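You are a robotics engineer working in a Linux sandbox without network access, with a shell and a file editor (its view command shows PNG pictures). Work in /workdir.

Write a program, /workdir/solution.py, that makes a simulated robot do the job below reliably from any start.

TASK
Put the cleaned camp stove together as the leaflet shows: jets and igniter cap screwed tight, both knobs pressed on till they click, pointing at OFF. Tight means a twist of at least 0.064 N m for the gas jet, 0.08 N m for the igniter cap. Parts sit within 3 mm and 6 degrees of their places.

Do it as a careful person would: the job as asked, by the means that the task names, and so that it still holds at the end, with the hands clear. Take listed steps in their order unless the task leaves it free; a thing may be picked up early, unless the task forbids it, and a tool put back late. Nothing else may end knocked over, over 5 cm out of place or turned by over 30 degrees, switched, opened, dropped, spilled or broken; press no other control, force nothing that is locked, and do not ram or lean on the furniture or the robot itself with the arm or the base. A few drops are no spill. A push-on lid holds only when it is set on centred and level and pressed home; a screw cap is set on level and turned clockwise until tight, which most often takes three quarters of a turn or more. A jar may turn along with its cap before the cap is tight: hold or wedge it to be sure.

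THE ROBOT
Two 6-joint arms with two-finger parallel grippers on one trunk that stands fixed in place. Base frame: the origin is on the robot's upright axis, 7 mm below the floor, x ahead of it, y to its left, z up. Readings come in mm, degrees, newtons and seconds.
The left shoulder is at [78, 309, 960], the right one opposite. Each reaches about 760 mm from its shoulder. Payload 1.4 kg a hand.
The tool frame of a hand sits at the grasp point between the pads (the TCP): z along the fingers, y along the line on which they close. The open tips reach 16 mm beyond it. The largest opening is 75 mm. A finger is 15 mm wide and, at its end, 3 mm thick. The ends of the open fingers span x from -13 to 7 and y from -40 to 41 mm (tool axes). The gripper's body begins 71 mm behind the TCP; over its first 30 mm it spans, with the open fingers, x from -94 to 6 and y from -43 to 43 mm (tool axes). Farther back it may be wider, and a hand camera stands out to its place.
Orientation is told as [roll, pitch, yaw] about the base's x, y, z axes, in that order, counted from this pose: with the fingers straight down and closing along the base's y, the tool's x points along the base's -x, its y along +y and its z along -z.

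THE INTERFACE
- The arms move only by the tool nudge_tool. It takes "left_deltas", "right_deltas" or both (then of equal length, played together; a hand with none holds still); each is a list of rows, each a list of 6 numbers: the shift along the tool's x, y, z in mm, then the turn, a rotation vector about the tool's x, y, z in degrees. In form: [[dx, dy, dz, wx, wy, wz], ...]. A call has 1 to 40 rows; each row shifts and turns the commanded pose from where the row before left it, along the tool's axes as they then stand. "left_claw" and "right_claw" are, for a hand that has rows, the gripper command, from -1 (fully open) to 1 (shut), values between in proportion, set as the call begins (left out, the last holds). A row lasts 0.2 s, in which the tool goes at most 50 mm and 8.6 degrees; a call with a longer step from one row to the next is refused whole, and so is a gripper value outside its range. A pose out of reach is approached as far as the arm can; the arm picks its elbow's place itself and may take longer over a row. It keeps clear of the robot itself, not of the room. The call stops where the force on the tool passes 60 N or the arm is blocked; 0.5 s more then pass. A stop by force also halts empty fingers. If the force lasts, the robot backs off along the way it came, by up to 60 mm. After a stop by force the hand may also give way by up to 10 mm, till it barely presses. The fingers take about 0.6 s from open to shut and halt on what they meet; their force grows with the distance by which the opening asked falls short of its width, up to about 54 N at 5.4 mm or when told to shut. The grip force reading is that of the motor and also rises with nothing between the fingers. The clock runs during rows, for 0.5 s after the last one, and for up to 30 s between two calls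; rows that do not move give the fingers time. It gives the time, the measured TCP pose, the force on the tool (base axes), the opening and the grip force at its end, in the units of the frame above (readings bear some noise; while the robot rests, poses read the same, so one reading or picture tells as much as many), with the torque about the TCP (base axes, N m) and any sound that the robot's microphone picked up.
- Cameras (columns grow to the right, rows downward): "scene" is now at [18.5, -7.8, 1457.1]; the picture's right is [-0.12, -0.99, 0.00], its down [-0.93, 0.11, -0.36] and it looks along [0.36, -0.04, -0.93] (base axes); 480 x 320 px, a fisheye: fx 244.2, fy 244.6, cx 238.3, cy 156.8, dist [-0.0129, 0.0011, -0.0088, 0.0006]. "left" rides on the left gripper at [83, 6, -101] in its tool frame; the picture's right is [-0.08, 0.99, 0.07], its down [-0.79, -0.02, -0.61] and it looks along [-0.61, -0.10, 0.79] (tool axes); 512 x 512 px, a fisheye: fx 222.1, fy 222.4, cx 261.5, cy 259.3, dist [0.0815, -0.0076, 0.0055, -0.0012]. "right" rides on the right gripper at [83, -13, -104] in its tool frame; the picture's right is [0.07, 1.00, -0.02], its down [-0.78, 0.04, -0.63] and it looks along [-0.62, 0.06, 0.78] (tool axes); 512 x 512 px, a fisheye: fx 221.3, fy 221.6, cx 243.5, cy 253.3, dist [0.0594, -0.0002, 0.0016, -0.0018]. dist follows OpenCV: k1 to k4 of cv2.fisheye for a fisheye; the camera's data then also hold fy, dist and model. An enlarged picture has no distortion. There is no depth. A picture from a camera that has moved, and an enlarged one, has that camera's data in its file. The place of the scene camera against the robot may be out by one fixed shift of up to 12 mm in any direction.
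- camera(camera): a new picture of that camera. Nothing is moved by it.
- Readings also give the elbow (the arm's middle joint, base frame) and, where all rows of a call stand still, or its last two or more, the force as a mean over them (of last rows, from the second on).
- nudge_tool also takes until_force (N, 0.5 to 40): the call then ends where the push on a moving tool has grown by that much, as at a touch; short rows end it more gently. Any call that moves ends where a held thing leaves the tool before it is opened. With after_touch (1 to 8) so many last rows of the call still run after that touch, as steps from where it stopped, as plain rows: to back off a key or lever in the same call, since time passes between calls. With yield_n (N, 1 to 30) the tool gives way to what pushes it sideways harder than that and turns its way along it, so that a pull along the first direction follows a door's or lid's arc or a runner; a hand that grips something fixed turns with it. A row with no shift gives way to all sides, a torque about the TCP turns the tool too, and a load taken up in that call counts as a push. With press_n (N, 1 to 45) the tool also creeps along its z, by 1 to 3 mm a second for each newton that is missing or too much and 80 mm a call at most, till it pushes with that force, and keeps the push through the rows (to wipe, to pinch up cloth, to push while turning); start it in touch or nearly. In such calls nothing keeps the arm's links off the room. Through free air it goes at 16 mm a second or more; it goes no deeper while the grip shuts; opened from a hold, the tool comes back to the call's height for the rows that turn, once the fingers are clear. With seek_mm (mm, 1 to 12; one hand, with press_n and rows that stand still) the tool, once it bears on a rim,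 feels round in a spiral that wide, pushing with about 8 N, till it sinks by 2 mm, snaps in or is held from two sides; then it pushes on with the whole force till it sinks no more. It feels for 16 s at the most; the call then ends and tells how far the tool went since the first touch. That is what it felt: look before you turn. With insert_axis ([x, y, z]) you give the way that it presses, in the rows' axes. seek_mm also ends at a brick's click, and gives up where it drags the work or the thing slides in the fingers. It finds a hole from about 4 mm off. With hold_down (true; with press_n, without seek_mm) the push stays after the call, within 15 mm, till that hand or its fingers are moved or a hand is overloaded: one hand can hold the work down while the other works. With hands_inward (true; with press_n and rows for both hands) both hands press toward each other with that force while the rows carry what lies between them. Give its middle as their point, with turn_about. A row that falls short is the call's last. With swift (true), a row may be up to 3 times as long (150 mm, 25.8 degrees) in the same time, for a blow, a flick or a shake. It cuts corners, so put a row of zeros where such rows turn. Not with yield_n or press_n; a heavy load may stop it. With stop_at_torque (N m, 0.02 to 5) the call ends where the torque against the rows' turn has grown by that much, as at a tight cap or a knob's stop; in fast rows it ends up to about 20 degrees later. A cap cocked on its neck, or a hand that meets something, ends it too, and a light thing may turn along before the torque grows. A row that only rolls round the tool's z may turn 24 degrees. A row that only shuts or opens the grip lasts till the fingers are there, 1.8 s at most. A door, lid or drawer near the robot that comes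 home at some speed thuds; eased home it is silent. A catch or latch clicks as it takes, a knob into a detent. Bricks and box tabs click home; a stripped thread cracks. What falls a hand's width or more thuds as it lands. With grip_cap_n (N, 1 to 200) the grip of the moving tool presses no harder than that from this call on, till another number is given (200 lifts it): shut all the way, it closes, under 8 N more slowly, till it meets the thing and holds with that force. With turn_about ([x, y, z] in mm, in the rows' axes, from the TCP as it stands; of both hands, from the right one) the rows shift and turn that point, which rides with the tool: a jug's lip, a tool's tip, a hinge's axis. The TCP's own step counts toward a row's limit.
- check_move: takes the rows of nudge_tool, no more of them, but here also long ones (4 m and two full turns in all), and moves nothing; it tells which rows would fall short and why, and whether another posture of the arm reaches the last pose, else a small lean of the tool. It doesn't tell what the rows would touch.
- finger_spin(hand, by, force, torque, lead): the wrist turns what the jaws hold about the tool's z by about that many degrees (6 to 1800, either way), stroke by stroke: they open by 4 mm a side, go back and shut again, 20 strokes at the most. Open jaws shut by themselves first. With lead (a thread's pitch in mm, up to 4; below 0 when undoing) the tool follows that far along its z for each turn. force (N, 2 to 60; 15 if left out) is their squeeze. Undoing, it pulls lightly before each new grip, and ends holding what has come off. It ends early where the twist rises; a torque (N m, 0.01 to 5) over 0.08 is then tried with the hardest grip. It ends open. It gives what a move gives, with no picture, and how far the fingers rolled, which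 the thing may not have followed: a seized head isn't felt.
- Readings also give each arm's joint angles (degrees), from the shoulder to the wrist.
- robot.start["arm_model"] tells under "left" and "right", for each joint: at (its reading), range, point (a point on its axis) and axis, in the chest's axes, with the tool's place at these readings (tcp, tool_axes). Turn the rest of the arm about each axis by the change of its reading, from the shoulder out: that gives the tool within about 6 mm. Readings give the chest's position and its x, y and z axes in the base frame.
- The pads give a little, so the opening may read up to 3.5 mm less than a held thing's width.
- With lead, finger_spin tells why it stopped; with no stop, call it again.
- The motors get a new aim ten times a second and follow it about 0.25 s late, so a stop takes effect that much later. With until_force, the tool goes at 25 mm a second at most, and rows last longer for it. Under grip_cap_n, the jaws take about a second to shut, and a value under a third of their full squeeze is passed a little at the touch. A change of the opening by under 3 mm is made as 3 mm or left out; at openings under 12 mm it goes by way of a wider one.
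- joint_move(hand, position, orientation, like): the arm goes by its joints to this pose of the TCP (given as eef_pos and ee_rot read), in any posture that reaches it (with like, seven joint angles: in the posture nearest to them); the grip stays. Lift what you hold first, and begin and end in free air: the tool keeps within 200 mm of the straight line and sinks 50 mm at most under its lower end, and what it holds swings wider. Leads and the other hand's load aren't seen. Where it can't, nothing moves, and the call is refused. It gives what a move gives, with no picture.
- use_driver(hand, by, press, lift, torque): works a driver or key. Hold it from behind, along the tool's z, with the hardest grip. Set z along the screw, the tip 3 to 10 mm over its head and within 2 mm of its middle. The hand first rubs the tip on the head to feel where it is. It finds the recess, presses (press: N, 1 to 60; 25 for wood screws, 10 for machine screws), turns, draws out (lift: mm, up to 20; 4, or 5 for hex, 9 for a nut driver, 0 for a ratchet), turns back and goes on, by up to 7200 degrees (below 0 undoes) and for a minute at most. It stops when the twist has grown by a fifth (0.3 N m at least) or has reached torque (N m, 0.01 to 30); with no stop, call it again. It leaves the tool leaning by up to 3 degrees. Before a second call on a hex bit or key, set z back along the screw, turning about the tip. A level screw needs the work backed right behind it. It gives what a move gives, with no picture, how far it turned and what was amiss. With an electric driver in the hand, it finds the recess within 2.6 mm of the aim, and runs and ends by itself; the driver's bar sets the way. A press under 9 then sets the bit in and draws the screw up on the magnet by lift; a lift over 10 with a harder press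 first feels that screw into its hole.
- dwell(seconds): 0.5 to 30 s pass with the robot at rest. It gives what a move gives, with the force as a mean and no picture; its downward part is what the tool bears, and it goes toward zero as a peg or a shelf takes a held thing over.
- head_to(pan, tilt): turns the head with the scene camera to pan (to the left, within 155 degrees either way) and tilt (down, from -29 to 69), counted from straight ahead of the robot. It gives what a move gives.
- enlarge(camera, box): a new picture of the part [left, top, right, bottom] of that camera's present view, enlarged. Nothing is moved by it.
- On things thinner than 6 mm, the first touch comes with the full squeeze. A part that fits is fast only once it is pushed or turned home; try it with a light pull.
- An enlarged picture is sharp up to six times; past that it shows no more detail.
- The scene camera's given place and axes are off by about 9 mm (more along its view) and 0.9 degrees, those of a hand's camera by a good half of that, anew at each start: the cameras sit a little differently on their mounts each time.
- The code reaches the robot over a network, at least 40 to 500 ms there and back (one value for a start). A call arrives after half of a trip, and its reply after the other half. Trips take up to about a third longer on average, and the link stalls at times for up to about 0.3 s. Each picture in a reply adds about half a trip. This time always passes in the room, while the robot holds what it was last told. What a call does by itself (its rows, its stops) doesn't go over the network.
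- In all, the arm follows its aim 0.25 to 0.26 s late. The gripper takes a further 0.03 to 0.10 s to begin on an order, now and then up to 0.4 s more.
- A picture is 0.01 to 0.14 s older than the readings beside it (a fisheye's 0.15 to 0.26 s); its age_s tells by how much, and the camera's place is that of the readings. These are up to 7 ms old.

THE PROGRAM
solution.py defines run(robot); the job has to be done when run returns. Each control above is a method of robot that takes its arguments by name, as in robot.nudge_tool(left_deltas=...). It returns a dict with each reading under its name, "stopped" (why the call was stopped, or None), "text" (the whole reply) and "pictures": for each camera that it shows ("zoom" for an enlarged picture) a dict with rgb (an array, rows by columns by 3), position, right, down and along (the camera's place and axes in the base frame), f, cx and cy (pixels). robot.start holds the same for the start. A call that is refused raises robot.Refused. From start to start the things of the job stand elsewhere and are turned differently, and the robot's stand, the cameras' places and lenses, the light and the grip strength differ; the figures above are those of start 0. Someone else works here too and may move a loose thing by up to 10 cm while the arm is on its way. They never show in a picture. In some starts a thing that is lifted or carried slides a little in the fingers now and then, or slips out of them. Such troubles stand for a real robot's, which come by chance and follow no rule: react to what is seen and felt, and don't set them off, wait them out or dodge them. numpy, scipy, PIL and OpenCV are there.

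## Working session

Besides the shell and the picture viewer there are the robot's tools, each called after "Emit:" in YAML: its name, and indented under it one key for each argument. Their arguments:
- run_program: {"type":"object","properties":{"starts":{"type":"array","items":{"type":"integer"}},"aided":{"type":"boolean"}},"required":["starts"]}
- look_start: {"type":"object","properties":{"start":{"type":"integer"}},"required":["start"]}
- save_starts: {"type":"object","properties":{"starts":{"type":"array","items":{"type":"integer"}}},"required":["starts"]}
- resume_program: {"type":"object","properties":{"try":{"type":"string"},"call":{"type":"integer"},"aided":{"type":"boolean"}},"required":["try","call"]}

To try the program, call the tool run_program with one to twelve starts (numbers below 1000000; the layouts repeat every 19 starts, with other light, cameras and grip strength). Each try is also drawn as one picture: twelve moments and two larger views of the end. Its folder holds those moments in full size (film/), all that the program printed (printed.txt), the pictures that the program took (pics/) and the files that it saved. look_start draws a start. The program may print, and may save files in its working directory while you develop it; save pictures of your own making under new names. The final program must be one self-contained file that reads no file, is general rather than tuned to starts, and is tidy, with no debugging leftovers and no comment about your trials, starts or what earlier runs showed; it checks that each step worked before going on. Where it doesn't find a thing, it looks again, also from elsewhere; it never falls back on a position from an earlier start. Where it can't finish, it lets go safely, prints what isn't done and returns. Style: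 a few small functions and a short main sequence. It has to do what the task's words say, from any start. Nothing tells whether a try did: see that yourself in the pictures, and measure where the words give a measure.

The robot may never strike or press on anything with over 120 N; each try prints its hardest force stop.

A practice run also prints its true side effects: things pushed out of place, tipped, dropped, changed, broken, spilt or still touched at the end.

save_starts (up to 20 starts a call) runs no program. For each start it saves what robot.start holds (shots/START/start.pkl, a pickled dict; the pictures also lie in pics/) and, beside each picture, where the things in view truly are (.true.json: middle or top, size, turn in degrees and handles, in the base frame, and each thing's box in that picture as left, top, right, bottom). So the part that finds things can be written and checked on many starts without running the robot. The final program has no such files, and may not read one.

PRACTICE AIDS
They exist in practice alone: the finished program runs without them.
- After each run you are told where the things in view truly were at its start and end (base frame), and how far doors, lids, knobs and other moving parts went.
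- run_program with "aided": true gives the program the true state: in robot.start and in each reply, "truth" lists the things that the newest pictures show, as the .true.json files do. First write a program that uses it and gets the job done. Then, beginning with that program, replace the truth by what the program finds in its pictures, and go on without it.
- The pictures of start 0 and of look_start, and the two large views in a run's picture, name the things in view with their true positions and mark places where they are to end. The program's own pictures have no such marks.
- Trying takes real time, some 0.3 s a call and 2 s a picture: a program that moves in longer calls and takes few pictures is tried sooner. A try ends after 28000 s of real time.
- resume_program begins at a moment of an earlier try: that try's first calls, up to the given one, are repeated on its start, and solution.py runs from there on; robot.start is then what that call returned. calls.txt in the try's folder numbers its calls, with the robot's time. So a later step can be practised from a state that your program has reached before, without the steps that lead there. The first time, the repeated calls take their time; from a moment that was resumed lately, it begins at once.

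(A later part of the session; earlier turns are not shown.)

Emit:
run_program:
  starts: [244,263,282,228,230,232,237,238,243,229,233,240]
  aided: true

```text
start 244: the program ran to its end; ended at 1221 s after 670 calls; force stops 0; side effects: none; picture: runs/049_start244/film.png
truly, at the start (base frame, mm): camp stove middle [552.0, 35.0, 795.0], turned -86.0 degrees; small burner head middle [497.0, 351.0, 773.0], turned -16.0 degrees; small flame ring middle [397.0, 403.0, 773.0], turned -179.0 degrees; small burner cap middle [430.0, 327.0, 770.0], turned -163.0 degrees; pan support middle [629.0, 310.0, 789.0], turned -101.0 degrees; large burner head middle [528.0, -290.0, 773.0], turned 101.0 degrees; large flame ring middle [465.0, -371.0, 773.0], turned -96.0 degrees; large burner cap middle [453.0, -286.0, 770.0], turned -163.0 degrees; pan support middle [643.0, -234.0, 789.0], turned 20.0 degrees; gas knob middle [423.0, 265.0, 776.0], turned 96.0 degrees; gas knob middle [465.0, -204.0, 776.0], turned -142.0 degrees; igniter cap middle [477.0, 426.0, 772.0], turned -4.0 degrees; beige parts tray middle [540.0, 345.0, 764.0], turned -86.0 degrees; beige parts tray middle [584.0, -273.0, 764.0], turned -86.0 degrees
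truly, at the end (base frame, mm): camp stove middle [551.0, 35.0, 795.0], turned -86.0 degrees; small burner head middle [568.0, 114.0, 818.0], turned -86.0 degrees; small flame ring middle [565.0, 118.0, 832.0], turned 150.0 degrees; small burner cap middle [565.0, 117.0, 845.0], turned -173.0 degrees; pan support middle [564.0, 119.0, 834.0], turned -86.0 degrees; large burner head middle [580.0, -48.0, 818.0], turned -85.0 degrees; large flame ring middle [577.0, -45.0, 832.0], turned -25.0 degrees; large burner cap middle [577.0, -44.0, 845.0], turned -143.0 degrees; pan support middle [575.0, -45.0, 834.0], turned 4.0 degrees; gas knob middle [458.0, 111.0, 821.0], turned -87.0 degrees; gas knob middle [470.0, -53.0, 821.0], turned -85.0 degrees; igniter cap middle [464.0, 29.0, 817.0], turned -14.0 degrees; beige parts tray middle [540.0, 345.0, 764.0], turned -86.0 degrees; beige parts tray middle [584.0, -273.0, 764.0], turned -86.0 degrees

start 263: the program ran to its end; ended at 1186 s after 708 calls; force stops 0; side effects: none; picture: runs/049_start263/film.png
truly, at the start (base frame, mm): camp stove middle [552.0, 35.0, 795.0], turned -86.0 degrees; small burner head middle [497.0, 351.0, 773.0], turned -16.0 degrees; small flame ring middle [397.0, 403.0, 773.0], turned -179.0 degrees; small burner cap middle [430.0, 327.0, 770.0], turned -163.0 degrees; pan support middle [629.0, 310.0, 789.0], turned -101.0 degrees; large burner head middle [528.0, -290.0, 773.0], turned 101.0 degrees; large flame ring middle [465.0, -371.0, 773.0], turned -96.0 degrees; large burner cap middle [453.0, -286.0, 770.0], turned -163.0 degrees; pan support middle [643.0, -234.0, 789.0], turned 20.0 degrees; gas knob middle [423.0, 265.0, 776.0], turned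 96.0 degrees; gas knob middle [465.0, -204.0, 776.0], turned -142.0 degrees; igniter cap middle [477.0, 426.0, 772.0], turned -4.0 degrees; beige parts tray middle [540.0, 345.0, 764.0], turned -86.0 degrees; beige parts tray middle [584.0, -273.0, 764.0], turned -86.0 degrees
truly, at the end (base frame, mm): camp stove middle [551.0, 36.0, 795.0], turned -86.0 degrees; small burner head middle [567.0, 115.0, 818.0], turned -86.0 degrees; small flame ring middle [564.0, 118.0, 832.0], turned 151.0 degrees; small burner cap middle [564.0, 117.0, 845.0], turned -173.0 degrees; pan support middle [563.0, 119.0, 834.0], turned -86.0 degrees; large burner head middle [579.0, -47.0, 818.0], turned -85.0 degrees; large flame ring middle [575.0, -44.0, 832.0], turned -25.0 degrees; large burner cap middle [574.0, -44.0, 845.0], turned -144.0 degrees; pan support middle [575.0, -45.0, 834.0], turned 4.0 degrees; gas knob middle [458.0, 111.0, 821.0], turned -85.0 degrees; gas knob middle [470.0, -52.0, 821.0], turned -85.0 degrees; igniter cap middle [464.0, 29.0, 817.0], turned -13.0 degrees; beige parts tray middle [540.0, 345.0, 764.0], turned -86.0 degrees; beige parts tray middle [584.0, -273.0, 764.0], turned -86.0 degrees; pump stem middle [459.0, 398.0, 580.0], turned -90.0 degrees

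start 282: the program ran to its end; ended at 1225 s after 765 calls; force stops 0; side effects: none; picture: runs/049_start282/film.png
truly, at the start (base frame, mm): camp stove middle [552.0, 35.0, 795.0], turned -86.0 degrees; small burner head middle [497.0, 351.0, 773.0], turned -16.0 degrees; small flame ring middle [397.0, 403.0, 773.0], turned -179.0 degrees; small burner cap middle [430.0, 327.0, 770.0], turned -163.0 degrees; pan support middle [629.0, 310.0, 789.0], turned -101.0 degrees; large burner head middle [528.0, -290.0, 773.0], turned 101.0 degrees; large flame ring middle [465.0, -371.0, 773.0], turned -96.0 degrees; large burner cap middle [453.0, -286.0, 770.0], turned -163.0 degrees; pan support middle [643.0, -234.0, 789.0], turned 20.0 degrees; gas knob middle [423.0, 265.0, 776.0], turned 96.0 degrees; gas jet middle [517.0, -174.0, 770.0], turned -35.0 degrees; gas knob middle [465.0, -204.0, 776.0], turned -142.0 degrees; igniter cap middle [477.0, 426.0, 772.0], turned -4.0 degrees; beige parts tray middle [540.0, 345.0, 764.0], turned -86.0 degrees; beige parts tray middle [584.0, -273.0, 764.0], turned -86.0 degrees
truly, at the end (base frame, mm): camp stove middle [552.0, 35.0, 795.0], turned -86.0 degrees; small burner head middle [568.0, 114.0, 818.0], turned -85.0 degrees; small flame ring middle [564.0, 118.0, 832.0], turned 151.0 degrees; small burner cap middle [563.0, 118.0, 845.0], turned -173.0 degrees; pan support middle [564.0, 118.0, 834.0], turned -86.0 degrees; large burner head middle [579.0, -47.0, 818.0], turned -85.0 degrees; large flame ring middle [576.0, -44.0, 832.0], turned -35.0 degrees; large burner cap middle [576.0, -44.0, 845.0], turned -143.0 degrees; pan support middle [575.0, -46.0, 834.0],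 turned 4.0 degrees; gas knob middle [458.0, 111.0, 821.0], turned -86.0 degrees; gas knob middle [470.0, -53.0, 821.0], turned -85.0 degrees; igniter cap middle [464.0, 29.0, 817.0], turned -12.0 degrees; beige parts tray middle [540.0, 345.0, 764.0], turned -86.0 degrees; beige parts tray middle [584.0, -273.0, 764.0], turned -86.0 degrees

start 228: the program ran to its end; ended at 638 s after 418 calls; force stops 0; side effects: none; picture: runs/049_start228/film.png
truly, at the start (base frame, mm): camp stove middle [572.0, -49.0, 795.0], turned 13.0 degrees; small burner head middle [567.0, 199.0, 772.0], turned -14.0 degrees; small flame ring middle [473.0, 224.0, 773.0], turned 39.0 degrees; small burner cap middle [457.0, 306.0, 770.0], turned 98.0 degrees; pan support middle [689.0, 214.0, 789.0], turned 104.0 degrees; large burner head middle [528.0, -342.0, 772.0], turned 40.0 degrees; large flame ring middle [444.0, -347.0, 773.0], turned -77.0 degrees; large burner cap middle [418.0, -458.0, 770.0], turned 165.0 degrees; pan support middle [657.0, -346.0, 789.0], turned -174.0 degrees; gas jet middle [535.0, 154.0, 770.0], turned -117.0 degrees; gas knob middle [458.0, 129.0, 775.0], turned -42.0 degrees; gas knob middle [419.0, -276.0, 775.0], turned 147.0 degrees; igniter cap middle [532.0, 295.0, 772.0], turned -23.0 degrees; beige parts tray middle [560.0, -370.0, 764.0], turned -92.0 degrees; beige parts tray middle [594.0, 232.0, 764.0], turned -85.0 degrees
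truly, at the end (base frame, mm): camp stove middle [533.0, -49.0, 795.0], turned 13.0 degrees; small burner head middle [567.0, 199.0, 772.0], turned -14.0 degrees; small flame ring middle [473.0, 224.0, 773.0], turned 39.0 degrees; small burner cap middle [457.0, 306.0, 770.0], turned 98.0 degrees; pan support middle [689.0, 214.0, 789.0], turned 104.0 degrees; large burner head middle [526.0, -432.0, 772.0], turned 41.0 degrees; large flame ring middle [444.0, -347.0, 773.0], turned -77.0 degrees; large burner cap middle [418.0, -458.0, 770.0], turned 165.0 degrees; pan support middle [657.0, -346.0, 789.0], turned -174.0 degrees; gas jet middle [448.0, -50.0, 819.0], turned -119.0 degrees; gas knob middle [458.0, 129.0, 775.0], turned -42.0 degrees; gas jet middle [608.0, -13.0, 819.0], turned 33.0 degrees; gas knob middle [419.0, -276.0, 775.0], turned 147.0 degrees; igniter cap middle [532.0, 295.0, 772.0], turned -23.0 degrees; beige parts tray middle [560.0, -370.0, 764.0], turned -92.0 degrees; beige parts tray middle [594.0, 232.0, 764.0], turned -85.0 degrees
Stopped because the large burner head is not in sight. Not put on: small burner head, large burner head, small flame ring, large flame ring, small burner cap, large burner cap, small pan support, large pan support, igniter cap, small gas knob, large gas knob.

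start 230: the program ran to its end; ended at 1614 s after 1032 calls; force stops 0; side effects: none; picture: runs/049_start230/film.png
truly, at the start (base frame, mm): camp stove middle [641.0, -65.0, 781.0], turned -162.0 degrees; small burner head middle [584.0, 240.0, 759.0], turned 65.0 degrees; small flame ring middle [514.0, 200.0, 759.0], turned -112.0 degrees; small burner cap middle [504.0, 296.0, 756.0], turned -90.0 degrees; pan support middle [717.0, 229.0, 775.0], turned 98.0 degrees; large burner head middle [558.0, -351.0, 759.0], turned -29.0 degrees; large flame ring middle [479.0, -447.0, 759.0], turned 29.0 degrees; large burner cap middle [480.0, -373.0, 756.0], turned -5.0 degrees; pan support middle [696.0, -362.0, 775.0], turned -85.0 degrees; gas knob middle [518.0, 134.0, 762.0], turned -89.0 degrees; gas jet middle [542.0, -277.0, 756.0], turned -20.0 degrees; gas knob middle [479.0, -265.0, 762.0], turned -165.0 degrees; igniter cap middle [552.0, 295.0, 758.0], turned -57.0 degrees; beige parts tray middle [609.0, -364.0, 750.0], turned -88.0 degrees
truly, at the end (base frame, mm): camp stove middle [643.0, -72.0, 781.0], turned -165.0 degrees; small burner head middle [724.0, -73.0, 804.0], turned -164.0 degrees; small flame ring middle [726.0, -67.0, 818.0], turned 179.0 degrees; small burner cap middle [727.0, -67.0, 831.0], turned 171.0 degrees; pan support middle [568.0, -111.0, 820.0], turned 16.0 degrees; large burner head middle [566.0, -116.0, 804.0], turned -162.0 degrees; large flame ring middle [568.0, -112.0, 818.0], turned 98.0 degrees; large burner cap middle [567.0, -111.0, 831.0], turned 31.0 degrees; pan support middle [726.0, -68.0, 820.0], turned -75.0 degrees; gas knob middle [699.0, 34.0, 807.0], turned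 -164.0 degrees; gas knob middle [541.0, -10.0, 807.0], turned -165.0 degrees; igniter cap middle [620.0, 12.0, 803.0], turned -75.0 degrees; beige parts tray middle [609.0, -364.0, 750.0], turned -88.0 degrees

start 232: the program ran to its end; ended at 1499 s after 822 calls; force stops 0; side effects: none; picture: runs/049_start232/film.png
truly, at the start (base frame, mm): camp stove middle [538.0, 92.0, 789.0], turned 1.0 degrees; small burner head middle [464.0, 335.0, 767.0], turned 14.0 degrees; small flame ring middle [369.0, 429.0, 767.0], turned -147.0 degrees; small burner cap middle [402.0, 323.0, 764.0], turned 111.0 degrees; pan support middle [610.0, 326.0, 783.0], turned -84.0 degrees; large burner head middle [503.0, -223.0, 767.0], turned 14.0 degrees; large flame ring middle [421.0, -315.0, 767.0], turned -117.0 degrees; large burner cap middle [386.0, -238.0, 764.0], turned 162.0 degrees; pan support middle [608.0, -243.0, 783.0], turned -9.0 degrees; gas jet middle [461.0, 257.0, 764.0], turned 114.0 degrees; gas knob middle [369.0, 282.0, 770.0], turned -91.0 degrees; gas jet middle [462.0, -152.0, 764.0], turned -42.0 degrees; gas knob middle [409.0, -184.0, 770.0], turned -26.0 degrees; igniter cap middle [485.0, 429.0, 766.0], turned 13.0 degrees; beige parts tray middle [512.0, 362.0, 758.0], turned -87.0 degrees; beige parts tray middle [530.0, -247.0, 758.0], turned -86.0 degrees
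truly, at the end (base frame, mm): camp stove middle [515.0, 92.0, 789.0], turned 2.0 degrees; small burner head middle [437.0, 110.0, 812.0], turned 3.0 degrees; small flame ring middle [432.0, 106.0, 826.0], turned -127.0 degrees; small burner cap middle [432.0, 107.0, 839.0], turned 101.0 degrees; pan support middle [596.0, 113.0, 828.0], turned -88.0 degrees; large burner head middle [599.0, 117.0, 812.0], turned 2.0 degrees; large flame ring middle [597.0, 113.0, 826.0], turned 22.0 degrees; large burner cap middle [597.0, 112.0, 839.0], turned -121.0 degrees; pan support middle [432.0, 106.0, 828.0], turned 92.0 degrees; gas knob middle [437.0, 1.0, 815.0], turned 0.0 degrees; gas knob middle [601.0, 8.0, 815.0], turned 2.0 degrees; igniter cap middle [519.0, 4.0, 811.0], turned -17.0 degrees; beige parts tray middle [511.0, 361.0, 758.0], turned -87.0 degrees; beige parts tray middle [530.0, -247.0, 758.0], turned -86.0 degrees

start 237: the program ran to its end; ended at 1265 s after 750 calls; force stops 0; side effects: none; picture: runs/049_start237/film.png
truly, at the start (base frame, mm): camp stove middle [537.0, 55.0, 789.0], turned 179.0 degrees; small burner head middle [493.0, 328.0, 766.0], turned 19.0 degrees; small flame ring middle [431.0, 342.0, 767.0], turned 164.0 degrees; small burner cap middle [403.0, 422.0, 763.0], turned -68.0 degrees; pan support middle [628.0, 325.0, 783.0], turned 89.0 degrees; large burner head middle [467.0, -224.0, 766.0], turned 89.0 degrees; large flame ring middle [392.0, -266.0, 767.0], turned -159.0 degrees; large burner cap middle [396.0, -186.0, 763.0], turned 6.0 degrees; pan support middle [613.0, -244.0, 783.0], turned 58.0 degrees; gas jet middle [514.0, 271.0, 764.0], turned 7.0 degrees; gas knob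 middle [399.0, 276.0, 769.0], turned -123.0 degrees; gas jet middle [480.0, -153.0, 764.0], turned 116.0 degrees; gas knob middle [409.0, -119.0, 769.0], turned 106.0 degrees; igniter cap middle [513.0, 423.0, 766.0], turned -70.0 degrees; beige parts tray middle [529.0, -238.0, 758.0], turned -101.0 degrees; beige parts tray middle [540.0, 362.0, 758.0], turned -91.0 degrees
truly, at the end (base frame, mm): camp stove middle [531.0, 54.0, 789.0], turned 179.0 degrees; small burner head middle [610.0, 29.0, 811.0], turned 178.0 degrees; small flame ring middle [613.0, 33.0, 826.0], turned -177.0 degrees; small burner cap middle [614.0, 33.0, 838.0], turned -89.0 degrees; pan support middle [612.0, 33.0, 828.0], turned 89.0 degrees; large burner head middle [446.0, 35.0, 811.0], turned 178.0 degrees; large flame ring middle [449.0, 39.0, 826.0], turned -118.0 degrees; large burner cap middle [449.0, 40.0, 838.0], turned 47.0 degrees; pan support middle [449.0, 37.0, 828.0], turned 88.0 degrees; gas knob middle [615.0, 140.0, 814.0], turned 179.0 degrees; gas knob middle [451.0, 144.0, 814.0], turned 178.0 degrees; igniter cap middle [533.0, 142.0, 811.0], turned -131.0 degrees; beige parts tray middle [540.0, 362.0, 758.0], turned -91.0 degrees; beige parts tray middle [528.0, -238.0, 758.0], turned -101.0 degrees
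truly, parts that move: mash mill crank turns from 0 (shut) to 360 (open) degrees: -0 at the start, -0 to -0 on the way, -0 at the end

start 238: the program ran to its end; ended at 1678 s after 892 calls; force stops 0; side effects: none; picture: runs/049_start238/film.png
truly, at the start (base frame, mm): camp stove middle [624.0, -59.0, 793.0], turned 1.0 degrees; small burner head middle [514.0, 254.0, 771.0], turned -8.0 degrees; small flame ring middle [432.0, 335.0, 771.0], turned 110.0 degrees; small burner cap middle [451.0, 270.0, 768.0], turned 175.0 degrees; pan support middle [650.0, 238.0, 787.0], turned -117.0 degrees; large burner head middle [572.0, -327.0, 771.0], turned -2.0 degrees; large flame ring middle [485.0, -314.0, 771.0], turned 71.0 degrees; large burner cap middle [496.0, -394.0, 768.0], turned -122.0 degrees; pan support middle [685.0, -337.0, 787.0], turned -12.0 degrees; gas jet middle [535.0, 189.0, 768.0], turned 22.0 degrees; gas knob middle [453.0, 175.0, 774.0], turned 49.0 degrees; gas knob middle [470.0, -237.0, 774.0], turned -153.0 degrees; igniter cap middle [515.0, 321.0, 770.0], turned 138.0 degrees; beige parts tray middle [574.0, 255.0, 762.0], turned -92.0 degrees; beige parts tray middle [600.0, -332.0, 762.0], turned -91.0 degrees
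truly, at the end (base frame, mm): camp stove middle [593.0, -56.0, 793.0], turned 5.0 degrees; small burner head middle [513.0, -41.0, 816.0], turned 4.0 degrees; small flame ring middle [510.0, -45.0, 830.0], turned 111.0 degrees; small burner cap middle [510.0, -45.0, 843.0], turned 152.0 degrees; pan support middle [510.0, -44.0, 832.0], turned -85.0 degrees; large burner head middle [676.0, -26.0, 816.0], turned 5.0 degrees; large flame ring middle [674.0, -30.0, 830.0], turned 97.0 degrees; large burner cap middle [673.0, -30.0, 843.0], turned -85.0 degrees; pan support middle [673.0, -29.0, 832.0], turned 5.0 degrees; gas knob middle [519.0, -150.0, 819.0], turned 5.0 degrees; gas knob middle [682.0, -135.0, 819.0], turned 5.0 degrees; igniter cap middle [600.0, -143.0, 815.0], turned 144.0 degrees; beige parts tray middle [600.0, -332.0, 762.0], turned -91.0 degrees; beige parts tray middle [574.0, 255.0, 762.0], turned -92.0 degrees

start 243: the program ran to its end; ended at 1490 s after 926 calls; force stops 0; side effects: none; picture: runs/049_start243/film.png
truly, at the start (base frame, mm): camp stove middle [613.0, -76.0, 781.0], turned -177.0 degrees; small burner head middle [548.0, 233.0, 758.0], turned 50.0 degrees; small flame ring middle [462.0, 311.0, 759.0], turned 96.0 degrees; small burner cap middle [488.0, 199.0, 756.0], turned 91.0 degrees; pan support middle [688.0, 232.0, 775.0], turned -161.0 degrees; large burner head middle [526.0, -345.0, 758.0], turned -129.0 degrees; large flame ring middle [431.0, -343.0, 759.0], turned -172.0 degrees; large burner cap middle [460.0, -415.0, 756.0], turned -52.0 degrees; pan support middle [650.0, -343.0, 775.0], turned -108.0 degrees; gas jet middle [589.0, 117.0, 756.0], turned 7.0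 degrees; gas knob middle [492.0, 130.0, 761.0], turned 49.0 degrees; gas jet middle [512.0, -288.0, 756.0], turned 105.0 degrees; gas knob middle [432.0, -275.0, 761.0], turned -113.0 degrees; igniter cap middle [581.0, 289.0, 758.0], turned -100.0 degrees; beige parts tray middle [574.0, -358.0, 750.0], turned -93.0 degrees
truly, at the end (base frame, mm): camp stove middle [613.0, -79.0, 781.0], turned 177.0 degrees; small burner head middle [689.0, -105.0, 803.0], turned 177.0 degrees; small flame ring middle [693.0, -101.0, 818.0], turned 77.0 degrees; small burner cap middle [692.0, -101.0, 831.0], turned 31.0 degrees; pan support middle [529.0, -93.0, 820.0], turned 177.0 degrees; large burner head middle [527.0, -97.0, 803.0], turned 177.0 degrees; large flame ring middle [529.0, -94.0, 818.0], turned -133.0 degrees; large burner cap middle [528.0, -93.0, 831.0], turned -13.0 degrees; pan support middle [693.0, -101.0, 820.0], turned -93.0 degrees; gas knob middle [699.0, 4.0, 807.0], turned 178.0 degrees; gas knob middle [535.0, 12.0, 807.0], turned 178.0 degrees; igniter cap middle [617.0, 8.0, 803.0], turned -130.0 degrees; beige parts tray middle [574.0, -358.0, 750.0], turned -93.0 degrees

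start 229: the program ran to its end; ended at 1260 s after 671 calls; force stops 0; side effects: none; picture: runs/049_start229/film.png
truly, at the start (base frame, mm): camp stove middle [488.0, -130.0, 795.0], turned -97.0 degrees; small burner head middle [495.0, 184.0, 773.0], turned -21.0 degrees; small flame ring middle [430.0, 273.0, 773.0], turned 86.0 degrees; small burner cap middle [415.0, 177.0, 770.0], turned -113.0 degrees; pan support middle [624.0, 127.0, 789.0], turned 0.0 degrees; large burner head middle [432.0, -443.0, 773.0], turned -115.0 degrees; large flame ring middle [347.0, -427.0, 773.0], turned -103.0 degrees; large burner cap middle [351.0, -515.0, 770.0], turned -76.0 degrees; pan support middle [581.0, -410.0, 789.0], turned 73.0 degrees; gas jet middle [505.0, 84.0, 770.0], turned -151.0 degrees; gas knob middle [426.0, 101.0, 776.0], turned -28.0 degrees; gas jet middle [465.0, -350.0, 770.0], turned -20.0 degrees; gas knob middle [385.0, -338.0, 776.0], turned -157.0 degrees; igniter cap middle [507.0, 261.0, 772.0], turned 134.0 degrees; beige parts tray middle [550.0, 171.0, 764.0], turned -97.0 degrees; beige parts tray middle [483.0, -444.0, 764.0], turned -97.0 degrees
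truly, at the end (base frame, mm): camp stove middle [488.0, -130.0, 795.0], turned -97.0 degrees; small burner head middle [520.0, -55.0, 818.0], turned -97.0 degrees; small flame ring middle [517.0, -51.0, 832.0], turned 7.0 degrees; small burner cap middle [518.0, -52.0, 845.0], turned -134.0 degrees; pan support middle [516.0, -50.0, 834.0], turned -7.0 degrees; large burner head middle [500.0, -218.0, 818.0], turned -96.0 degrees; large flame ring middle [498.0, -214.0, 832.0], turned -111.0 degrees; large burner cap middle [498.0, -214.0, 845.0], turned -7.0 degrees; pan support middle [498.0, -215.0, 834.0], turned 83.0 degrees; gas knob middle [411.0, -39.0, 821.0], turned -96.0 degrees; gas knob middle [392.0, -201.0, 821.0], turned -96.0 degrees; igniter cap middle [401.0, -120.0, 817.0], turned 132.0 degrees; beige parts tray middle [483.0, -444.0, 764.0], turned -97.0 degrees

start 233: the program ran to its end; ended at 1074 s after 620 calls; force stops 0; side effects: none; picture: runs/049_start233/film.png
truly, at the start (base frame, mm): camp stove middle [510.0, -77.0, 785.0], turned -92.0 degrees; small burner head middle [502.0, 211.0, 763.0], turned 7.0 degrees; small flame ring middle [414.0, 236.0, 763.0], turned 69.0 degrees; small burner cap middle [400.0, 297.0, 760.0], turned -167.0 degrees; pan support middle [603.0, 199.0, 779.0], turned 175.0 degrees; large burner head middle [499.0, -381.0, 763.0], turned 109.0 degrees; large flame ring middle [414.0, -453.0, 763.0], turned 57.0 degrees; large burner cap middle [397.0, -355.0, 760.0], turned 35.0 degrees; pan support middle [627.0, -368.0, 779.0], turned 97.0 degrees; gas jet middle [485.0, 157.0, 760.0], turned 105.0 degrees; gas knob middle [399.0, 147.0, 766.0], turned 52.0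 degrees; gas knob middle [391.0, -287.0, 766.0], turned -101.0 degrees; igniter cap middle [504.0, 289.0, 762.0], turned 19.0 degrees; beige parts tray middle [535.0, 232.0, 754.0], turned -92.0 degrees; beige parts tray middle [528.0, -385.0, 754.0], turned -92.0 degrees
truly, at the end (base frame, mm): camp stove middle [506.0, -75.0, 785.0], turned -94.0 degrees; small burner head middle [534.0, 2.0, 808.0], turned -95.0 degrees; small flame ring middle [530.0, 6.0, 822.0], turned 74.0 degrees; small burner cap middle [530.0, 6.0, 835.0], turned 160.0 degrees; pan support middle [529.0, 6.0, 824.0], turned 176.0 degrees; large burner head middle [522.0, -161.0, 808.0], turned -94.0 degrees; large flame ring middle [518.0, -158.0, 822.0], turned 85.0 degrees; large burner cap middle [518.0, -159.0, 835.0], turned 44.0 degrees; pan support middle [519.0, -158.0, 824.0], turned 87.0 degrees; gas knob middle [424.0, 13.0, 811.0], turned -95.0 degrees; gas knob middle [413.0, -151.0, 811.0], turned -94.0 degrees; igniter cap middle [418.0, -69.0, 808.0], turned 14.0 degrees; beige parts tray middle [528.0, -385.0, 754.0], turned -92.0 degrees; beige parts tray middle [535.0, 232.0, 754.0], turned -92.0 degrees

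start 240: the program ran to its end; ended at 1058 s after 664 calls; force stops 0; side effects: none; picture: runs/049_start240/film.png
truly, at the start (base frame, mm): camp stove middle [553.0, 100.0, 798.0], turned -84.0 degrees; small burner head middle [465.0, 400.0, 775.0], turned -143.0 degrees; small flame ring middle [388.0, 445.0, 776.0], turned 164.0 degrees; small burner cap middle [410.0, 376.0, 773.0], turned 176.0 degrees; pan support middle [616.0, 413.0, 792.0], turned 12.0 degrees; large burner head middle [553.0, -223.0, 775.0], turned -45.0 degrees; large flame ring middle [473.0, -282.0, 776.0], turned 25.0 degrees; large burner cap middle [471.0, -188.0, 773.0], turned 93.0 degrees; pan support middle [675.0, -155.0, 792.0], turned -87.0 degrees; gas jet middle [474.0, 344.0, 773.0], turned 15.0 degrees; gas knob middle [418.0, 314.0, 778.0], turned -110.0 degrees; gas jet middle [527.0, -111.0, 773.0], turned -89.0 degrees; gas knob middle [465.0, -112.0, 778.0], turned 110.0 degrees; igniter cap middle [489.0, 470.0, 775.0], turned 31.0 degrees; beige parts tray middle [523.0, 411.0, 767.0], turned -84.0 degrees; beige parts tray middle [586.0, -205.0, 767.0], turned -84.0 degrees
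truly, at the end (base frame, mm): camp stove middle [553.0, 100.0, 798.0], turned -84.0 degrees; small burner head middle [566.0, 180.0, 820.0], turned -84.0 degrees; small flame ring middle [562.0, 184.0, 835.0], turned 134.0 degrees; small burner cap middle [562.0, 184.0, 848.0], turned 157.0 degrees; pan support middle [563.0, 184.0, 837.0], turned 7.0 degrees; large burner head middle [584.0, 19.0, 820.0], turned -83.0 degrees; large flame ring middle [580.0, 21.0, 835.0], turned 36.0 degrees; large burner cap middle [579.0, 22.0, 848.0], turned 104.0 degrees; pan support middle [580.0, 20.0, 837.0], turned -84.0 degrees; gas knob middle [457.0, 172.0, 823.0], turned -84.0 degrees; gas knob middle [475.0, 9.0, 823.0], turned -86.0 degrees; igniter cap middle [466.0, 90.0, 820.0], turned 22.0 degrees; beige parts tray middle [523.0, 411.0, 767.0], turned -84.0 degrees
```

```bash
cd /workdir && dev/S2 049; dev/T 049; tail -40 runs/049_start228/log.txt | cut -c1-200; grep -h "side " runs/049*/log.txt | awk '{print}' | sed 's/.*side //' | tr -d '[],' | awk '{d=$5-$4; k=$1" "$2" "$3; if(!(k in m)||d>m[k])m[k]=d} END{for(k in m)print k,m[k]}'
```

```text
== 049_start228 hovers 2 stopovers 0
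[378] TROUBLE the large burner head is not where it was expected
== 049_start229 hovers 14 stopovers 0
[400] stopped in row 6 (right hand): the held thing left the tool
[401] TROUBLE stopped in row 6 (right hand): the held thing left the tool
== 049_start230 hovers 24 stopovers 5
[465] stopped in row 1 (right hand): the held thing left the tool
[466] TROUBLE stopped in row 1 (right hand): the held thing left the tool
[691] TROUBLE the small pan support is not where it was expected
== 049_start232 hovers 15 stopovers 4
== 049_start233 hovers 16 stopovers 2
== 049_start237 hovers 16 stopovers 2
== 049_start238 hovers 17 stopovers 2
[62] stopped in row 4 (right hand): the held thing left the tool
== 049_start240 hovers 13 stopovers 1
[338] TROUBLE the large flame ring is not where it was expected
== 049_start243 hovers 14 stopovers 5
[790] left: row 5 (row 5: joint 4 at its end (1 is at the shoulder); short by 5.0 mm and 0.0 degrees)
== 049_start244 hovers 14 stopovers 2
== 049_start263 hovers 13 stopovers 2
[415] stopped in row 6 (right hand): the held thing left the tool
[416] TROUBLE stopped in row 6 (right hand): the held thing left the tool
== 049_start282 hovers 23 stopovers 2
[387] TROUBLE the large burner head does not drop into its place
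049_start228 0 0 
049_start229 0 0 1 
049_start230 1 -1 1 
049_start232 1 0 0 
049_start233 1 -1 1 
049_start237 0 0 0 
049_start238 0 0 0 
049_start240 0 0 0 
049_start243 -1 0 0 
049_start244 0 0 -1 
049_start263 0 1 0 
049_start282 0 0 0 
[375 t587] stage [-0.  0. -0.] [-1.   -0.36  4.8 ]
[376 t591] stage [-0.  0. -0.] [-1.86 -2.09 -0.04]
[377 t591]   fit#145 likelihood 0.18 [ 1.    1.66 10.64 -1.83 -0.37 -1.81]
[377 t591]   fit#146 likelihood 0.13 [-11.51  -2.89  15.35   2.87  -2.81   2.35]
[377 t591] side large burner head [-65, -76]
[377 t591]   fit#147 likelihood 0.19 [ 1.05  1.25 10.92 -2.27 -1.13 -5.61]
[377 t591]   fit#148 likelihood 0.22 [ 7.12  2.57 15.58 -5.39  1.13  0.  ]
[378 t591]   fit#149 trace_part 0.20 [14.16 11.08 12.51 -0.71  0.43  2.79]
[378 t591]   fit#150 trace_part 0.25 [ 2.61  5.46 14.36 -5.56  4.83  0.64]
[378 t591] TROUBLE the large burner head is not where it was expected
[385 t601]   fit#151 find_stove 0.72 [ 3.51 -0.3   0.   -0.    0.    0.89]
[385 t601]   fit#152 find_stove 0.19 [3.83 5.35 0.   0.   0.   0.69]
[385 t601] stove [np.float64(0.72), np.float64(0.19)]
[386 t601]   fit#153 find_oblong 0.61 [ 5.45 -2.81 -0.   -0.01 -0.    0.33]
[387 t601]   fit#154 find_oblong 0.77 [ 5.47 -0.86  0.01  0.01 -0.03 -0.13]
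[388 t601]   fit#155 find_oblong 0.76 [ 5.14 -2.52 -0.    0.02  0.02 -0.36]
[391 t601]   fit#156 find_part 0.67 [ 0.01  0.   -0.    0.    0.   -0.  ]
[391 t601] again igniter cap 0.67 [ 1.8  1.7 -0.3  0.   0. ]
[392 t601]   fit#157 find_part 0.74 [ 0.02 -0.01  0.03  0.06 -0.05  0.01]
[392 t601] again small pan support 0.74 [ 0.9  0.5 -0.3  0.3  0.1]
[393 t601]   fit#158 find_part 0.72 [ 0.06  0.03 -0.01  0.07  0.03  0.01]
[393 t601] again large pan support 0.72 [ 0.7  0.5 -0.3 -0.   0.1]
[394 t601]   fit#159 find_part 0.71 [ 0.09  0.04 -0.    0.   -0.   -0.01]
[394 t601] again large flame ring 0.71 [ 0.4  0.3 -0.3  0.   0. ]
[395 t601]   fit#160 find_part 0.68 [-0.03 -0.01  0.    0.   -0.   -0.02]
[395 t601] again small flame ring 0.68 [ 0.4  1.  -0.3  0.   0. ]
[396 t601]   fit#161 find_part 0.68 [-0.09  0.03 -0.    0.    0.    0.  ]
[396 t601] again large burner cap 0.68 [ 0.3 -0.5 -0.3  0.   0. ]
[397 t601]   fit#162 find_part 0.73 [ 0.01 -0.02  0.   -0.   -0.   -0.  ]
[397 t601] again small burner cap 0.73 [ 1.3  1.4 -0.3  0.   0. ]
[398 t601]   fit#163 find_part 0.74 [ 0.    0.02  0.   -0.   -0.01 -0.16]
[398 t601] again small gas knob 0.74 [ 1.4  1.2 -0.3 -0.3  0. ]
[399 t601]   fit#164 find_part 0.74 [-0.    0.03  0.    0.    0.    0.5 ]
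[399 t601] again large gas knob 0.74 [ 0.9 -0.5 -0.3 -0.8  0. ]
[400 t601]   fit#165 find_part 0.00 [ 0.  0. -0. -0.  0.  0.]
[400 t601] again large burner head 0.0 [ 2.6 90.4 -0.3 -0.8  0. ]
[400 t601] spot large burner head 1.01 [-0.5  2.4 -0.3 -3.2  0. ]
[406 t616] spot large burner head 1.09 [ 2.9 -0.2 -5.  -0.7  0. ]
[412 t627] spot large burner head 1.06 [ -1.1  -5.3  -5.  -22.9   0. ]
[418 t637] spot large burner head 1.1 [ 6.9  2.4 -5.  16.4  0. ]
large flame ring -6
large burner head -11
large burner cap -19
small burner cap -18
small flame ring -17
small burner head -61
```

```bash
cd /workdir && cat src/c_vision.py; sed -n 150,285p src/b_shapes.py
```

```text
# ------------------------------------------------------------------ vision

class View:
    """A picture with its lens, its camera's pose and the things that block its sight."""

    def __init__(self, picture, pose, blockers=()):
        self.pose, self.blockers = pose, list(blockers)
        self.focal = np.float32([picture["f"], picture.get("fy", picture["f"])])
        self.centre = np.float32([picture["cx"], picture["cy"]])
        self.fisheye = picture.get("model") == "fisheye"
        self.warp = np.float32([*picture["dist"][::-1], 1]) if self.fisheye else None
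        self.rgb = cv2.GaussianBlur(np.float32(picture["rgb"]), (0, 0), 0.6 if self.fisheye else 0.9)

    def lens(self, local):
        """The pixels of points in the camera's frame."""
        if not self.fisheye:
            return local[..., :2] / np.maximum(local[..., 2:], 1) * self.focal + self.centre
        off_axis = np.hypot(local[..., :1], local[..., 1:2]) + 1e-6
        angle = np.arctan2(off_axis, local[..., 2:])
        angle = np.where(angle < 1.08, angle * np.polyval(self.warp, angle ** 2), 9)
        return local[..., :2] / off_axis * angle * self.focal + self.centre

    def project(self, points):
        return self.lens(apply(inv(self.pose), points))

    def covers(self, pixels):
        rows, columns = self.rgb.shape[:2]
        u, v = pixels[..., 0], pixels[..., 1]
        return (u > 3) & (v > 3) & (u < columns - 4) & (v < rows - 4)

    def blocked(self, points):
        hidden = np.zeros(len(points), bool)
        for shape, pose in self.blockers:
            ends = apply(inv(pose), np.r_[points, [at(self.pose)]])
            if shape.overlaps(ends):
                hidden |= shape.hides(ends[:-1], ends[-1])
        return hidden


def camera_pose(picture):
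    pose = shift(*picture["position"])
    pose[:3, :3] = Rotation.from_matrix(np.c_[picture["right"], picture["down"], picture["along"]]).as_matrix()
    return pose


def lookup(image, pixels):
    return cv2.remap(image, np.float32(pixels), None, cv2.INTER_LINEAR, borderMode=cv2.BORDER_REPLICATE)


def straddle(view, shape, poses, margin, rim_only):
    """Pixels so far inside and outside the shape's edges, and whether the picture has them, for batches of poses."""
    middle = poses[len(poses) // 2]
    eye = apply(inv(middle), at(view.pose))
    points, ways = shape.outline(eye)
    aside = margin * unit(np.cross(ways, points - eye))
    if rim_only:
        aside *= np.subtract(*(shape.hides(points + way, eye, np.inf) for way in (aside, -aside)), dtype=int)[:, None]
    chosen = np.flatnonzero(aside.any(axis=1))
    chosen = chosen[::1 + len(chosen) // 120]
    probes = np.float32(np.r_[(points + aside)[chosen], (points - aside)[chosen]])
    for batch in np.array_split(np.float32(inv(view.pose) @ poses), 1 + len(poses) // 2000):
        pixels = view.lens(probes @ batch[:, :3, :3].transpose(0, 2, 1) + batch[:, None, :3, 3])
        inside, outside = np.split(pixels, 2, axis=1)
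        yield inside, outside, view.covers(inside) & view.covers(outside)


def contrast(view, shape, poses, margin):
    """For each pose, how well the picture shows the shape's tint inside its outline and not outside (-1 to 1)."""
    tint = np.log(view.rgb + 12) @ np.float32(shape.tint)
    return np.concatenate([(seen * np.tanh(lookup(tint, inside) - lookup(tint, outside))).mean(axis=1)
                           for inside, outside, seen in straddle(view, shape, poses, margin, True)])


def alignment(view, shape, poses, margin):
    """For each pose, how well the picture's edges run along the shape's (-1 to 1)."""
    down, right = np.gradient(np.log(view.rgb + 12), axis=(0, 1))
    grain = ((right + 1j * down) ** 2).sum(axis=2)
    grain = np.float32(np.dstack([grain.real, grain.imag]) / (np.abs(grain)[..., None] + 0.001))
    grain = cv2.GaussianBlur(grain, (0, 0), margin / 4)
    return np.concatenate([(seen * (lookup(grain, (inside + outside) / 2) @ (1, 1j))
                            * (unit(inside - outside) @ (1, -1j)) ** 2).real.mean(axis=1)
                           for inside, outside, seen in straddle(view, shape, poses, margin, False)])


def sweep(view, shape, pose, reach, step, yaws=(0,), margin=None, count=1, allowed=None):
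    """The likeliest poses of a shape within reach of a pose, on the level, as (score, pose)."""
    line = np.arange(-(reach // step), reach // step + 1) * step
    moves = np.array([(x, y, 0) for x in line for y in line])
    if allowed:
        moves = moves[allowed(at(pose) + moves)]
    found = []
    for yaw in yaws:
        poses = np.tile(about(at(pose), spin(yaw)) @ pose, (len(moves), 1, 1))
        poses[:, :3, 3] += moves
        scores = (contrast if shape.tint else alignment)(view, shape, poses, margin or step)
        for _ in range(count):
            best = scores.argmax()
            found.append((scores[best], poses[best].copy()))
            scores[norm(moves - moves[best], axis=1) < 20] = -1
    kept = []
    for score, pose in sorted(found, key=lambda item: -item[0]):
        if all(norm(at(pose) - at(other)) >= 20 for _, other in kept):
            kept.append((score, pose))
    return kept[:count]


class Trace:
    """The picture's edges near a shape's outline, found along the outline's normals."""

    def __init__(self, view, shape, pose, blur):
        points, ways = shape.outline(apply(inv(pose), at(view.pose)))
        world, ways = apply(pose, points), ways @ pose[:3, :3].T
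        aside = 0.6 * unit(np.cross(ways, world - at(view.pose)))
        seen = view.covers(view.project(world))
        seen[seen] = ~(view.blocked((world + aside)[seen]) | view.blocked((world - aside)[seen]))
        self.view, self.points, world = view, points[seen], world[seen]
        if not seen.any():
            return
        self.pixels = view.project(world)
        self.normals = unit(view.project(world + 0.05 * ways[seen]) - self.pixels)[:, ::-1] * (1, -1)
        per_mm = view.focal[0] / np.median(norm(world - at(view.pose), axis=1))
        self.blur = max(blur * per_mm, 0.7 if view.fisheye else 1.0)
        self.offsets, self.strengths = self._peaks(int(3 * self.blur) + 3)

    def _peaks(self, reach):
        steps = np.arange(-reach, reach + 1)
        line = self.pixels[:, None] + steps[:, None] * self.normals[:, None]
        along = 1.2 * self.normals[:, None, ::-1] * (1, -1)
        colour = sum(lookup(self.view.rgb, line + k * along) for k in (-1, 0, 1)) / 3
        slope = norm(colour[:, 2:] - colour[:, :-2], axis=2)
        a, b, c = slope[:, :-2], slope[:, 1:-1], slope[:, 2:]
        strength = np.maximum((b > a) * (b >= c) * b / (colour[:, 2:-2].mean(axis=2) + 20) - 0.06, 0)
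        offsets = steps[2:-2] + np.clip((a - c) / np.minimum(2 * (a - 2 * b + c), -1e-6), -0.5, 0.5)
        return offsets, strength / (strength + 0.3)

    def match(self, pose, pivot):
        """Each point's way to its edge in blur widths, the trust in it, and its rate with the pose."""
        world = apply(pose, self.points)
        pixels = self.view.project(world)
        gaps = (self.offsets - ((pixels - self.pixels) * self.normals).sum(axis=1, keepdims=True)) / self.blur
        shares = self.strengths * np.exp(-gaps ** 2 / 2)
        total = shares.sum(axis=1) + 1e-9
        rate = np.stack([((self.view.project(world + 0.01 * axis) - pixels) * self.normals).sum(axis=1)
                         for axis in np.eye(3)], axis=1) / (0.01 * self.blur)
        rate[norm(rate, axis=1) > 1e3] = 0
        return (shares * gaps).sum(axis=1) / total, total / (total + 0.15), \
            np.c_[rate, np.radians(np.cross(world - pivot, rate))]


def fit(views, shape, pose, spread, blurs, pivot=None, start=None):
    """Settle a shape on the pictures' edges. Gives its pose and the share of its outline that was found.

    The pose is expected within the spread (shift, then turn about the pivot); blurs are the search widths in mm.
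    """
    pivot = at(pose) if pivot is None else pivot
    stiffness = np.diag(4 / np.square(spread, dtype=float))
    change = np.zeros(6) if start is None else untwist(about(-pivot, start @ inv(pose)))
    for blur in blurs:
        traces = [Trace(view, shape, about(pivot, twist(change)) @ pose, blur) for view in views]
        traces = [trace for trace in traces if len(trace.points)]
        if not traces:
            return pose, 0.0
        for _ in range(5):
            matches = [trace.match(about(pivot, twist(change)) @ pose, pivot + change[:3]) for trace in traces]
            gap, trust, rate = map(np.concatenate, zip(*matches))
            weighted = rate.T * trust
            change += 1.3 * np.linalg.solve(weighted @ rate + stiffness, weighted @ gap - stiffness @ change)
    return about(pivot, twist(change)) @ pose, trust.sum() / (len(trust) + 5)


def hunt(views, shape, pose, spread, blurs, pivot=None, tries=12):
    """The best of several fits that begin at random places within the spread."""
    pivot = at(pose) if pivot is None else pivot
    starts = [None] + [about(pivot, twist(0.8 * RANDOM.normal(size=6) * spread)) @ pose for _ in range(tries - 1)]
    return max((fit(views, shape, pose, spread, blurs, pivot, start) for start in starts), key=lambda item: item[1])


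def evidence(view, shape, pose, blur):
    """By about how many points the picture speaks for the shape's outline more than against it."""
    trace = Trace(view, shape, pose, blur)
    return (trace.match(pose, at(pose))[1] - 0.42).sum() if len(trace.points) else 0
def stove_shape():
    stove = Shape(GREEN, 4.0).block((-165, -134.8, -44.5), (165, 72.2, -0.4), 4.0)
    stove.loop([(-158, -72.9, 0), (158, -72.9, 0), (158, 69.2, 0), (-158, 69.2, 0)])
    stove.pitch = 2.5
    for x, _, well, _, electrode in BURNERS.values():
        stove.turned([(well + 3.85, 0), (well + 3.85, 8.1), (well + 1.5, 8.1), (well, 6.6), (well, 0)], x)
        stove.turned([(0, 0), (5.9, 0), (5.9, 4.2), (2.9, 4.2), (2.9, 10.1), (2, 11), (0, 11)], x)
        stove.turned(pin(2.5, 26, 1.7), x + electrode, electrode)
        stove.turned(pin(3, 11.7, 1), x, PANEL_Y)
        for dx, dy in product((-PEG, PEG), repeat=2):
            stove.turned(pin(4, 9.1, 2.5), x + dx, dy)
    return stove.turned(pin(9, 8.9, 1), 0, PANEL_Y)


def head_shape(radius, well, bore, electrode):
    rim, spigot = radius - 0.2, well - 1.1
    head = Shape(PALE).turned(
        [(bore, 0.5), (spigot, 0.5), (spigot, 9), (rim, 9), (rim, 21.1), (bore + 1.5, 21.1), (bore, 19.5)])
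    return head.turned([(3.6, 12.4), (8.75, 12.4), (8.75, 18), (3.6, 18)], electrode, electrode)


def ring_shape(radius, bore):
    rim, spigot = radius - 0.3, bore - 0.9
    return Shape(BRASS).turned([(8, 0.6), (spigot, 0.6), (spigot, 7.1), (rim, 7.1), (rim, 16.3),
                                (13, 16.3), (13, 20.7), (11.5, 22.3), (8, 22.3)])


def cap_shape(radius):
    return Shape(BLACK).turned([(0, 7), (14, 7), (14, 0), (radius, 0), (radius, 12), (0, 15.5)])


def support_shape():
    support = Shape(BLACK, 3.0)
    for yaw in range(0, 360, 90):
        support.block((59.35, -64.65, 0), (64.65, 64.65, 7.9), yaw=yaw)
        support.block((56, -2.85, 7.9), (64.5, 2.85, 40.4), yaw=yaw)
        support.block((33, -2.85, 39.4), (64.5, 2.85, 53.4), yaw=yaw)
    return support


def tray_walls_shape():
    walls = Shape(PALE, 4.0)
    for yaw, (x, y) in zip(range(0, 360, 90), 2 * [(175, 125), (125, 175)]):
        walls.block((x - 3, -y, 0), (x, y, 14.5), yaw=yaw)
    return walls


ARROW = np.array([(-4, 2, 27), (4, 2, 27), (0, 15, 27)])


def knob_shape():
    knob = Shape(BLACK, 1.5).turned(pin(17, 12.85, 2)).block((-6, -16, 9), (6, 16, 26.75), 2.3)
    knob.pitch = 0.7
    knob.loop(ARROW)
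    return knob


def finger_sections(opening, side):
    """Three loops of corners across a finger, from its tip to its root, in the tool's frame."""
    for z, thickness in ((16, 2.6), (-12, 7.1), (-66, 28.6)):
        front, back, y = 7 + 0.023 * (16 - z), -6.9 - 0.7 * (16 - z), opening / 2 + 0.25
        yield [(front, side * y, z), (front, side * (y + thickness), z),
               (back, side * (y + thickness), z), (back, side * y, z)]


@lru_cache(None)
def hand_shape(opening, filled=False):
    """The gripper in the tool's frame; filled, with the room that the fingers sweep as they shut."""
    hand = Shape(BLACK, 1.5)
    fingers = np.array([list(finger_sections(opening, side)) for side in (-1, 1)])
    for pieces in (fingers[:, :2], fingers[:, 1:]):
        if filled:
            hand.solid(pieces.reshape(-1, 3))
        else:
            hand.prism(*pieces[0]).prism(*pieces[1])
    hand.solid(list(product((-94, 14), (-62, 62), (-130, -66))))
    return hand


STOVE = stove_shape()
STOVE_TOP = stove_shape().ignore_below(-38)  # from close by, the shadow under the stove passes for its lower edge
PANEL = Shape(GREEN, 5.0).block((-164, -134, -1), (164, -73, 0))
LEAFLET = Shape(PALE, 8.0).loop([(0, -219, 0), (0, 219, 0), (124, 219, 280), (124, -219, 280)])
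TRAY = Shape(PALE, 6.0).loop([(-175, -125, 10.5), (175, -125, 10.5), (175, 125, 10.5), (-175, 125, 10.5)])
TRAY_WALLS = tray_walls_shape()


KINDS = {  # in the leaflet's order; see Part for the columns
    "gas jet": (16, 6, 7, 2.4, 2.7, 0),
    "burner head": (21, 6, 14, -0.5, 3.2, 360),
    "flame ring": (22, 9, 7, -0.5, 3, 0),
    "burner cap": (15.5, 4, 6, -0.5, 2.6, 0),
    "pan support": (54, 28, 10, -0.5, 4, 90),
    "igniter cap": (20, 6, 9, 5.4, 3, 0),
    "gas knob": (27, 4, 12, 1.9, 4.5, 360),
}
TIGHT = {"gas jet": 0.064, "igniter cap": 0.08}  # N m
REVERSIBLE = ("burner head", "flame ring", "burner cap")


class Part:
    def __init__(self, kind, side, shape, radius, home):
        self.kind, self.name, self.shape, self.radius = kind, f"{side} {kind}".strip(), shape, radius
        self.home = home  # its place in the stove's frame
        (self.height,
         grip_height,  # of the fingertips over its underside
         self.entry,  # how far over its home it first meets the stove
         self.rest,  # how far over its home it rests before it is fastened
         self.slack,  # within this distance its seat centres it
         self.period,  # the turn after which it looks the same; 0 for a round part
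         ) = KINDS[kind]
        by_prong = kind == "pan support"
        self.grip_point = np.array([-49 if by_prong else 0, 0, grip_height])
        self.grip_depth = self.height - grip_height
        self.grip_width = 7 if by_prong else 2 * radius
        self.weight = 3.3 if by_prong else 0
        self.screwed = kind in TIGHT
        self.sides = [shape, shape.mirrored(self.height)] if kind in REVERSIBLE else [shape]
        self.pose, self.arm, self.done = None, None, False
        self.vain_grips = []  # the lines along which the fingers have failed to close on it
        self.deeper = 0  # how much lower the fingers take it to turn it, once they have slipped off it


def list_parts():
    """The parts, in the leaflet's order."""
    parts = [Part("igniter cap", "", Shape(RED, 1.5).turned(pin(12.75, 20, 2)), 12.75, shift(0, PANEL_Y))]
    for side, (x, radius, well, bore, electrode) in BURNERS.items():
        parts += [
            Part("gas jet", side, Shape(BRASS, 1.0).turned(pin(6.85, 16, 2)), 6.85, shift(x, 0, 4.2)),
            Part("burner head", side, head_shape(radius, well, bore, electrode), radius, shift(x)),
            Part("flame ring", side, ring_shape(radius, bore), radius, shift(x, 0, 14.7)),
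            Part("burner cap", side, cap_shape(radius), radius, shift(x, 0, 30.7)),
            Part("pan support", side, support_shape(), 65, shift(x)),
            Part("gas knob", side, knob_shape(), 17, shift(x, PANEL_Y)),
        ]
    return sorted(parts, key=lambda part: list(KINDS).index(part.kind))
```

```bash
cd /workdir && ls runs/049_start228/pics | tail -45 | tr '\n' ' '; grep -n "spot\|again" runs/049_start228/log.txt | grep "head" | cut -c1-150; grep -h "spot " runs/04[4-9]*/log.txt | sed 's/.*spot //' | awk '{k=$1" "$2" "$3; if($1=="igniter"){k="igniter cap x"; s=$3}else s=$4; print k, s}' | sort -k1,3 -k4n | awk '{k=$1" "$2" "$3; n[k]++; if(n[k]<=10)a[k]=a[k]" "$4} END{for(k in a)print k,n[k],a[k]}' | sort -k2
```

```text
437_zoom.png 438_zoom.json 438_zoom.png 439_zoom.json 439_zoom.png 440_zoom.json 440_zoom.png 441_zoom.json 441_zoom.png 442_zoom.json 442_zoom.png 443_zoom.json 443_zoom.png 444_zoom.json 444_zoom.png 446_scene.json 446_scene.png 447_zoom.json 447_zoom.png 448_zoom.json 448_zoom.png 449_zoom.json 449_zoom.png 450_zoom.json 450_zoom.png 452_scene.json 452_scene.png 453_zoom.json 453_zoom.png 454_zoom.json 454_zoom.png 455_zoom.json 455_zoom.png 456_zoom.json 456_zoom.png 458_scene.json 458_scene.png 459_zoom.json 459_zoom.png 460_zoom.json 460_zoom.png 461_zoom.json 461_zoom.png 462_zoom.json 462_zoom.png 17:[13 t6] spot large burner head 1.38 [ 0.8  0.5 -0.3 -0.1  0. ]
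18:[13 t6] spot small burner head 1.27 [ 0.5  0.5 -0.3  1.8  0. ]
73:[80 t113] again large burner head 0.62 [ 0.6  0.4 -0.3  0.2  0. ]
75:[81 t113] again small burner head 0.62 [ 0.4  0.5 -0.3  1.   0. ]
320:[400 t601] again large burner head 0.0 [ 2.6 90.4 -0.3 -0.8  0. ]
321:[400 t601] spot large burner head 1.01 [-0.5  2.4 -0.3 -3.2  0. ]
322:[406 t616] spot large burner head 1.09 [ 2.9 -0.2 -5.  -0.7  0. ]
323:[412 t627] spot large burner head 1.06 [ -1.1  -5.3  -5.  -22.9   0. ]
324:[418 t637] spot large burner head 1.1 [ 6.9  2.4 -5.  16.4  0. ]
small burner cap 30  1.59 1.62 1.63 1.64 1.64 1.65 1.66 1.66 1.66 1.67
large burner cap 31  1.48 1.52 1.52 1.57 1.57 1.59 1.61 1.61 1.63 1.65
small burner head 33  0.72 1.27 1.32 1.33 1.34 1.34 1.35 1.35 1.35 1.35
large burner head 33  1.01 1.06 1.09 1.1 1.35 1.36 1.37 1.38 1.39 1.39
igniter cap x 29  1.55 1.56 1.56 1.56 1.59 1.6 1.6 1.6 1.6 1.6
small flame ring 29  1.44 1.53 1.53 1.56 1.56 1.56 1.56 1.57 1.57 1.57
large flame ring 30  1.51 1.54 1.54 1.57 1.57 1.57 1.58 1.59 1.62 1.62
large gas jet 29  1.46 1.54 1.58 1.61 1.61 1.62 1.62 1.62 1.64 1.64
small gas jet 29  1.46 1.59 1.6 1.64 1.64 1.64 1.64 1.65 1.65 1.67
large gas knob 29  1.46 1.53 1.54 1.56 1.56 1.57 1.57 1.57 1.58 1.58
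small gas knob 30  1.49 1.54 1.54 1.59 1.6 1.6 1.6 1.61 1.61 1.61
large pan support 29  1.54 1.54 1.55 1.55 1.56 1.57 1.57 1.57 1.57 1.57
small pan support 31  1.57 1.58 1.59 1.59 1.6 1.6 1.6 1.6 1.61 1.61
```

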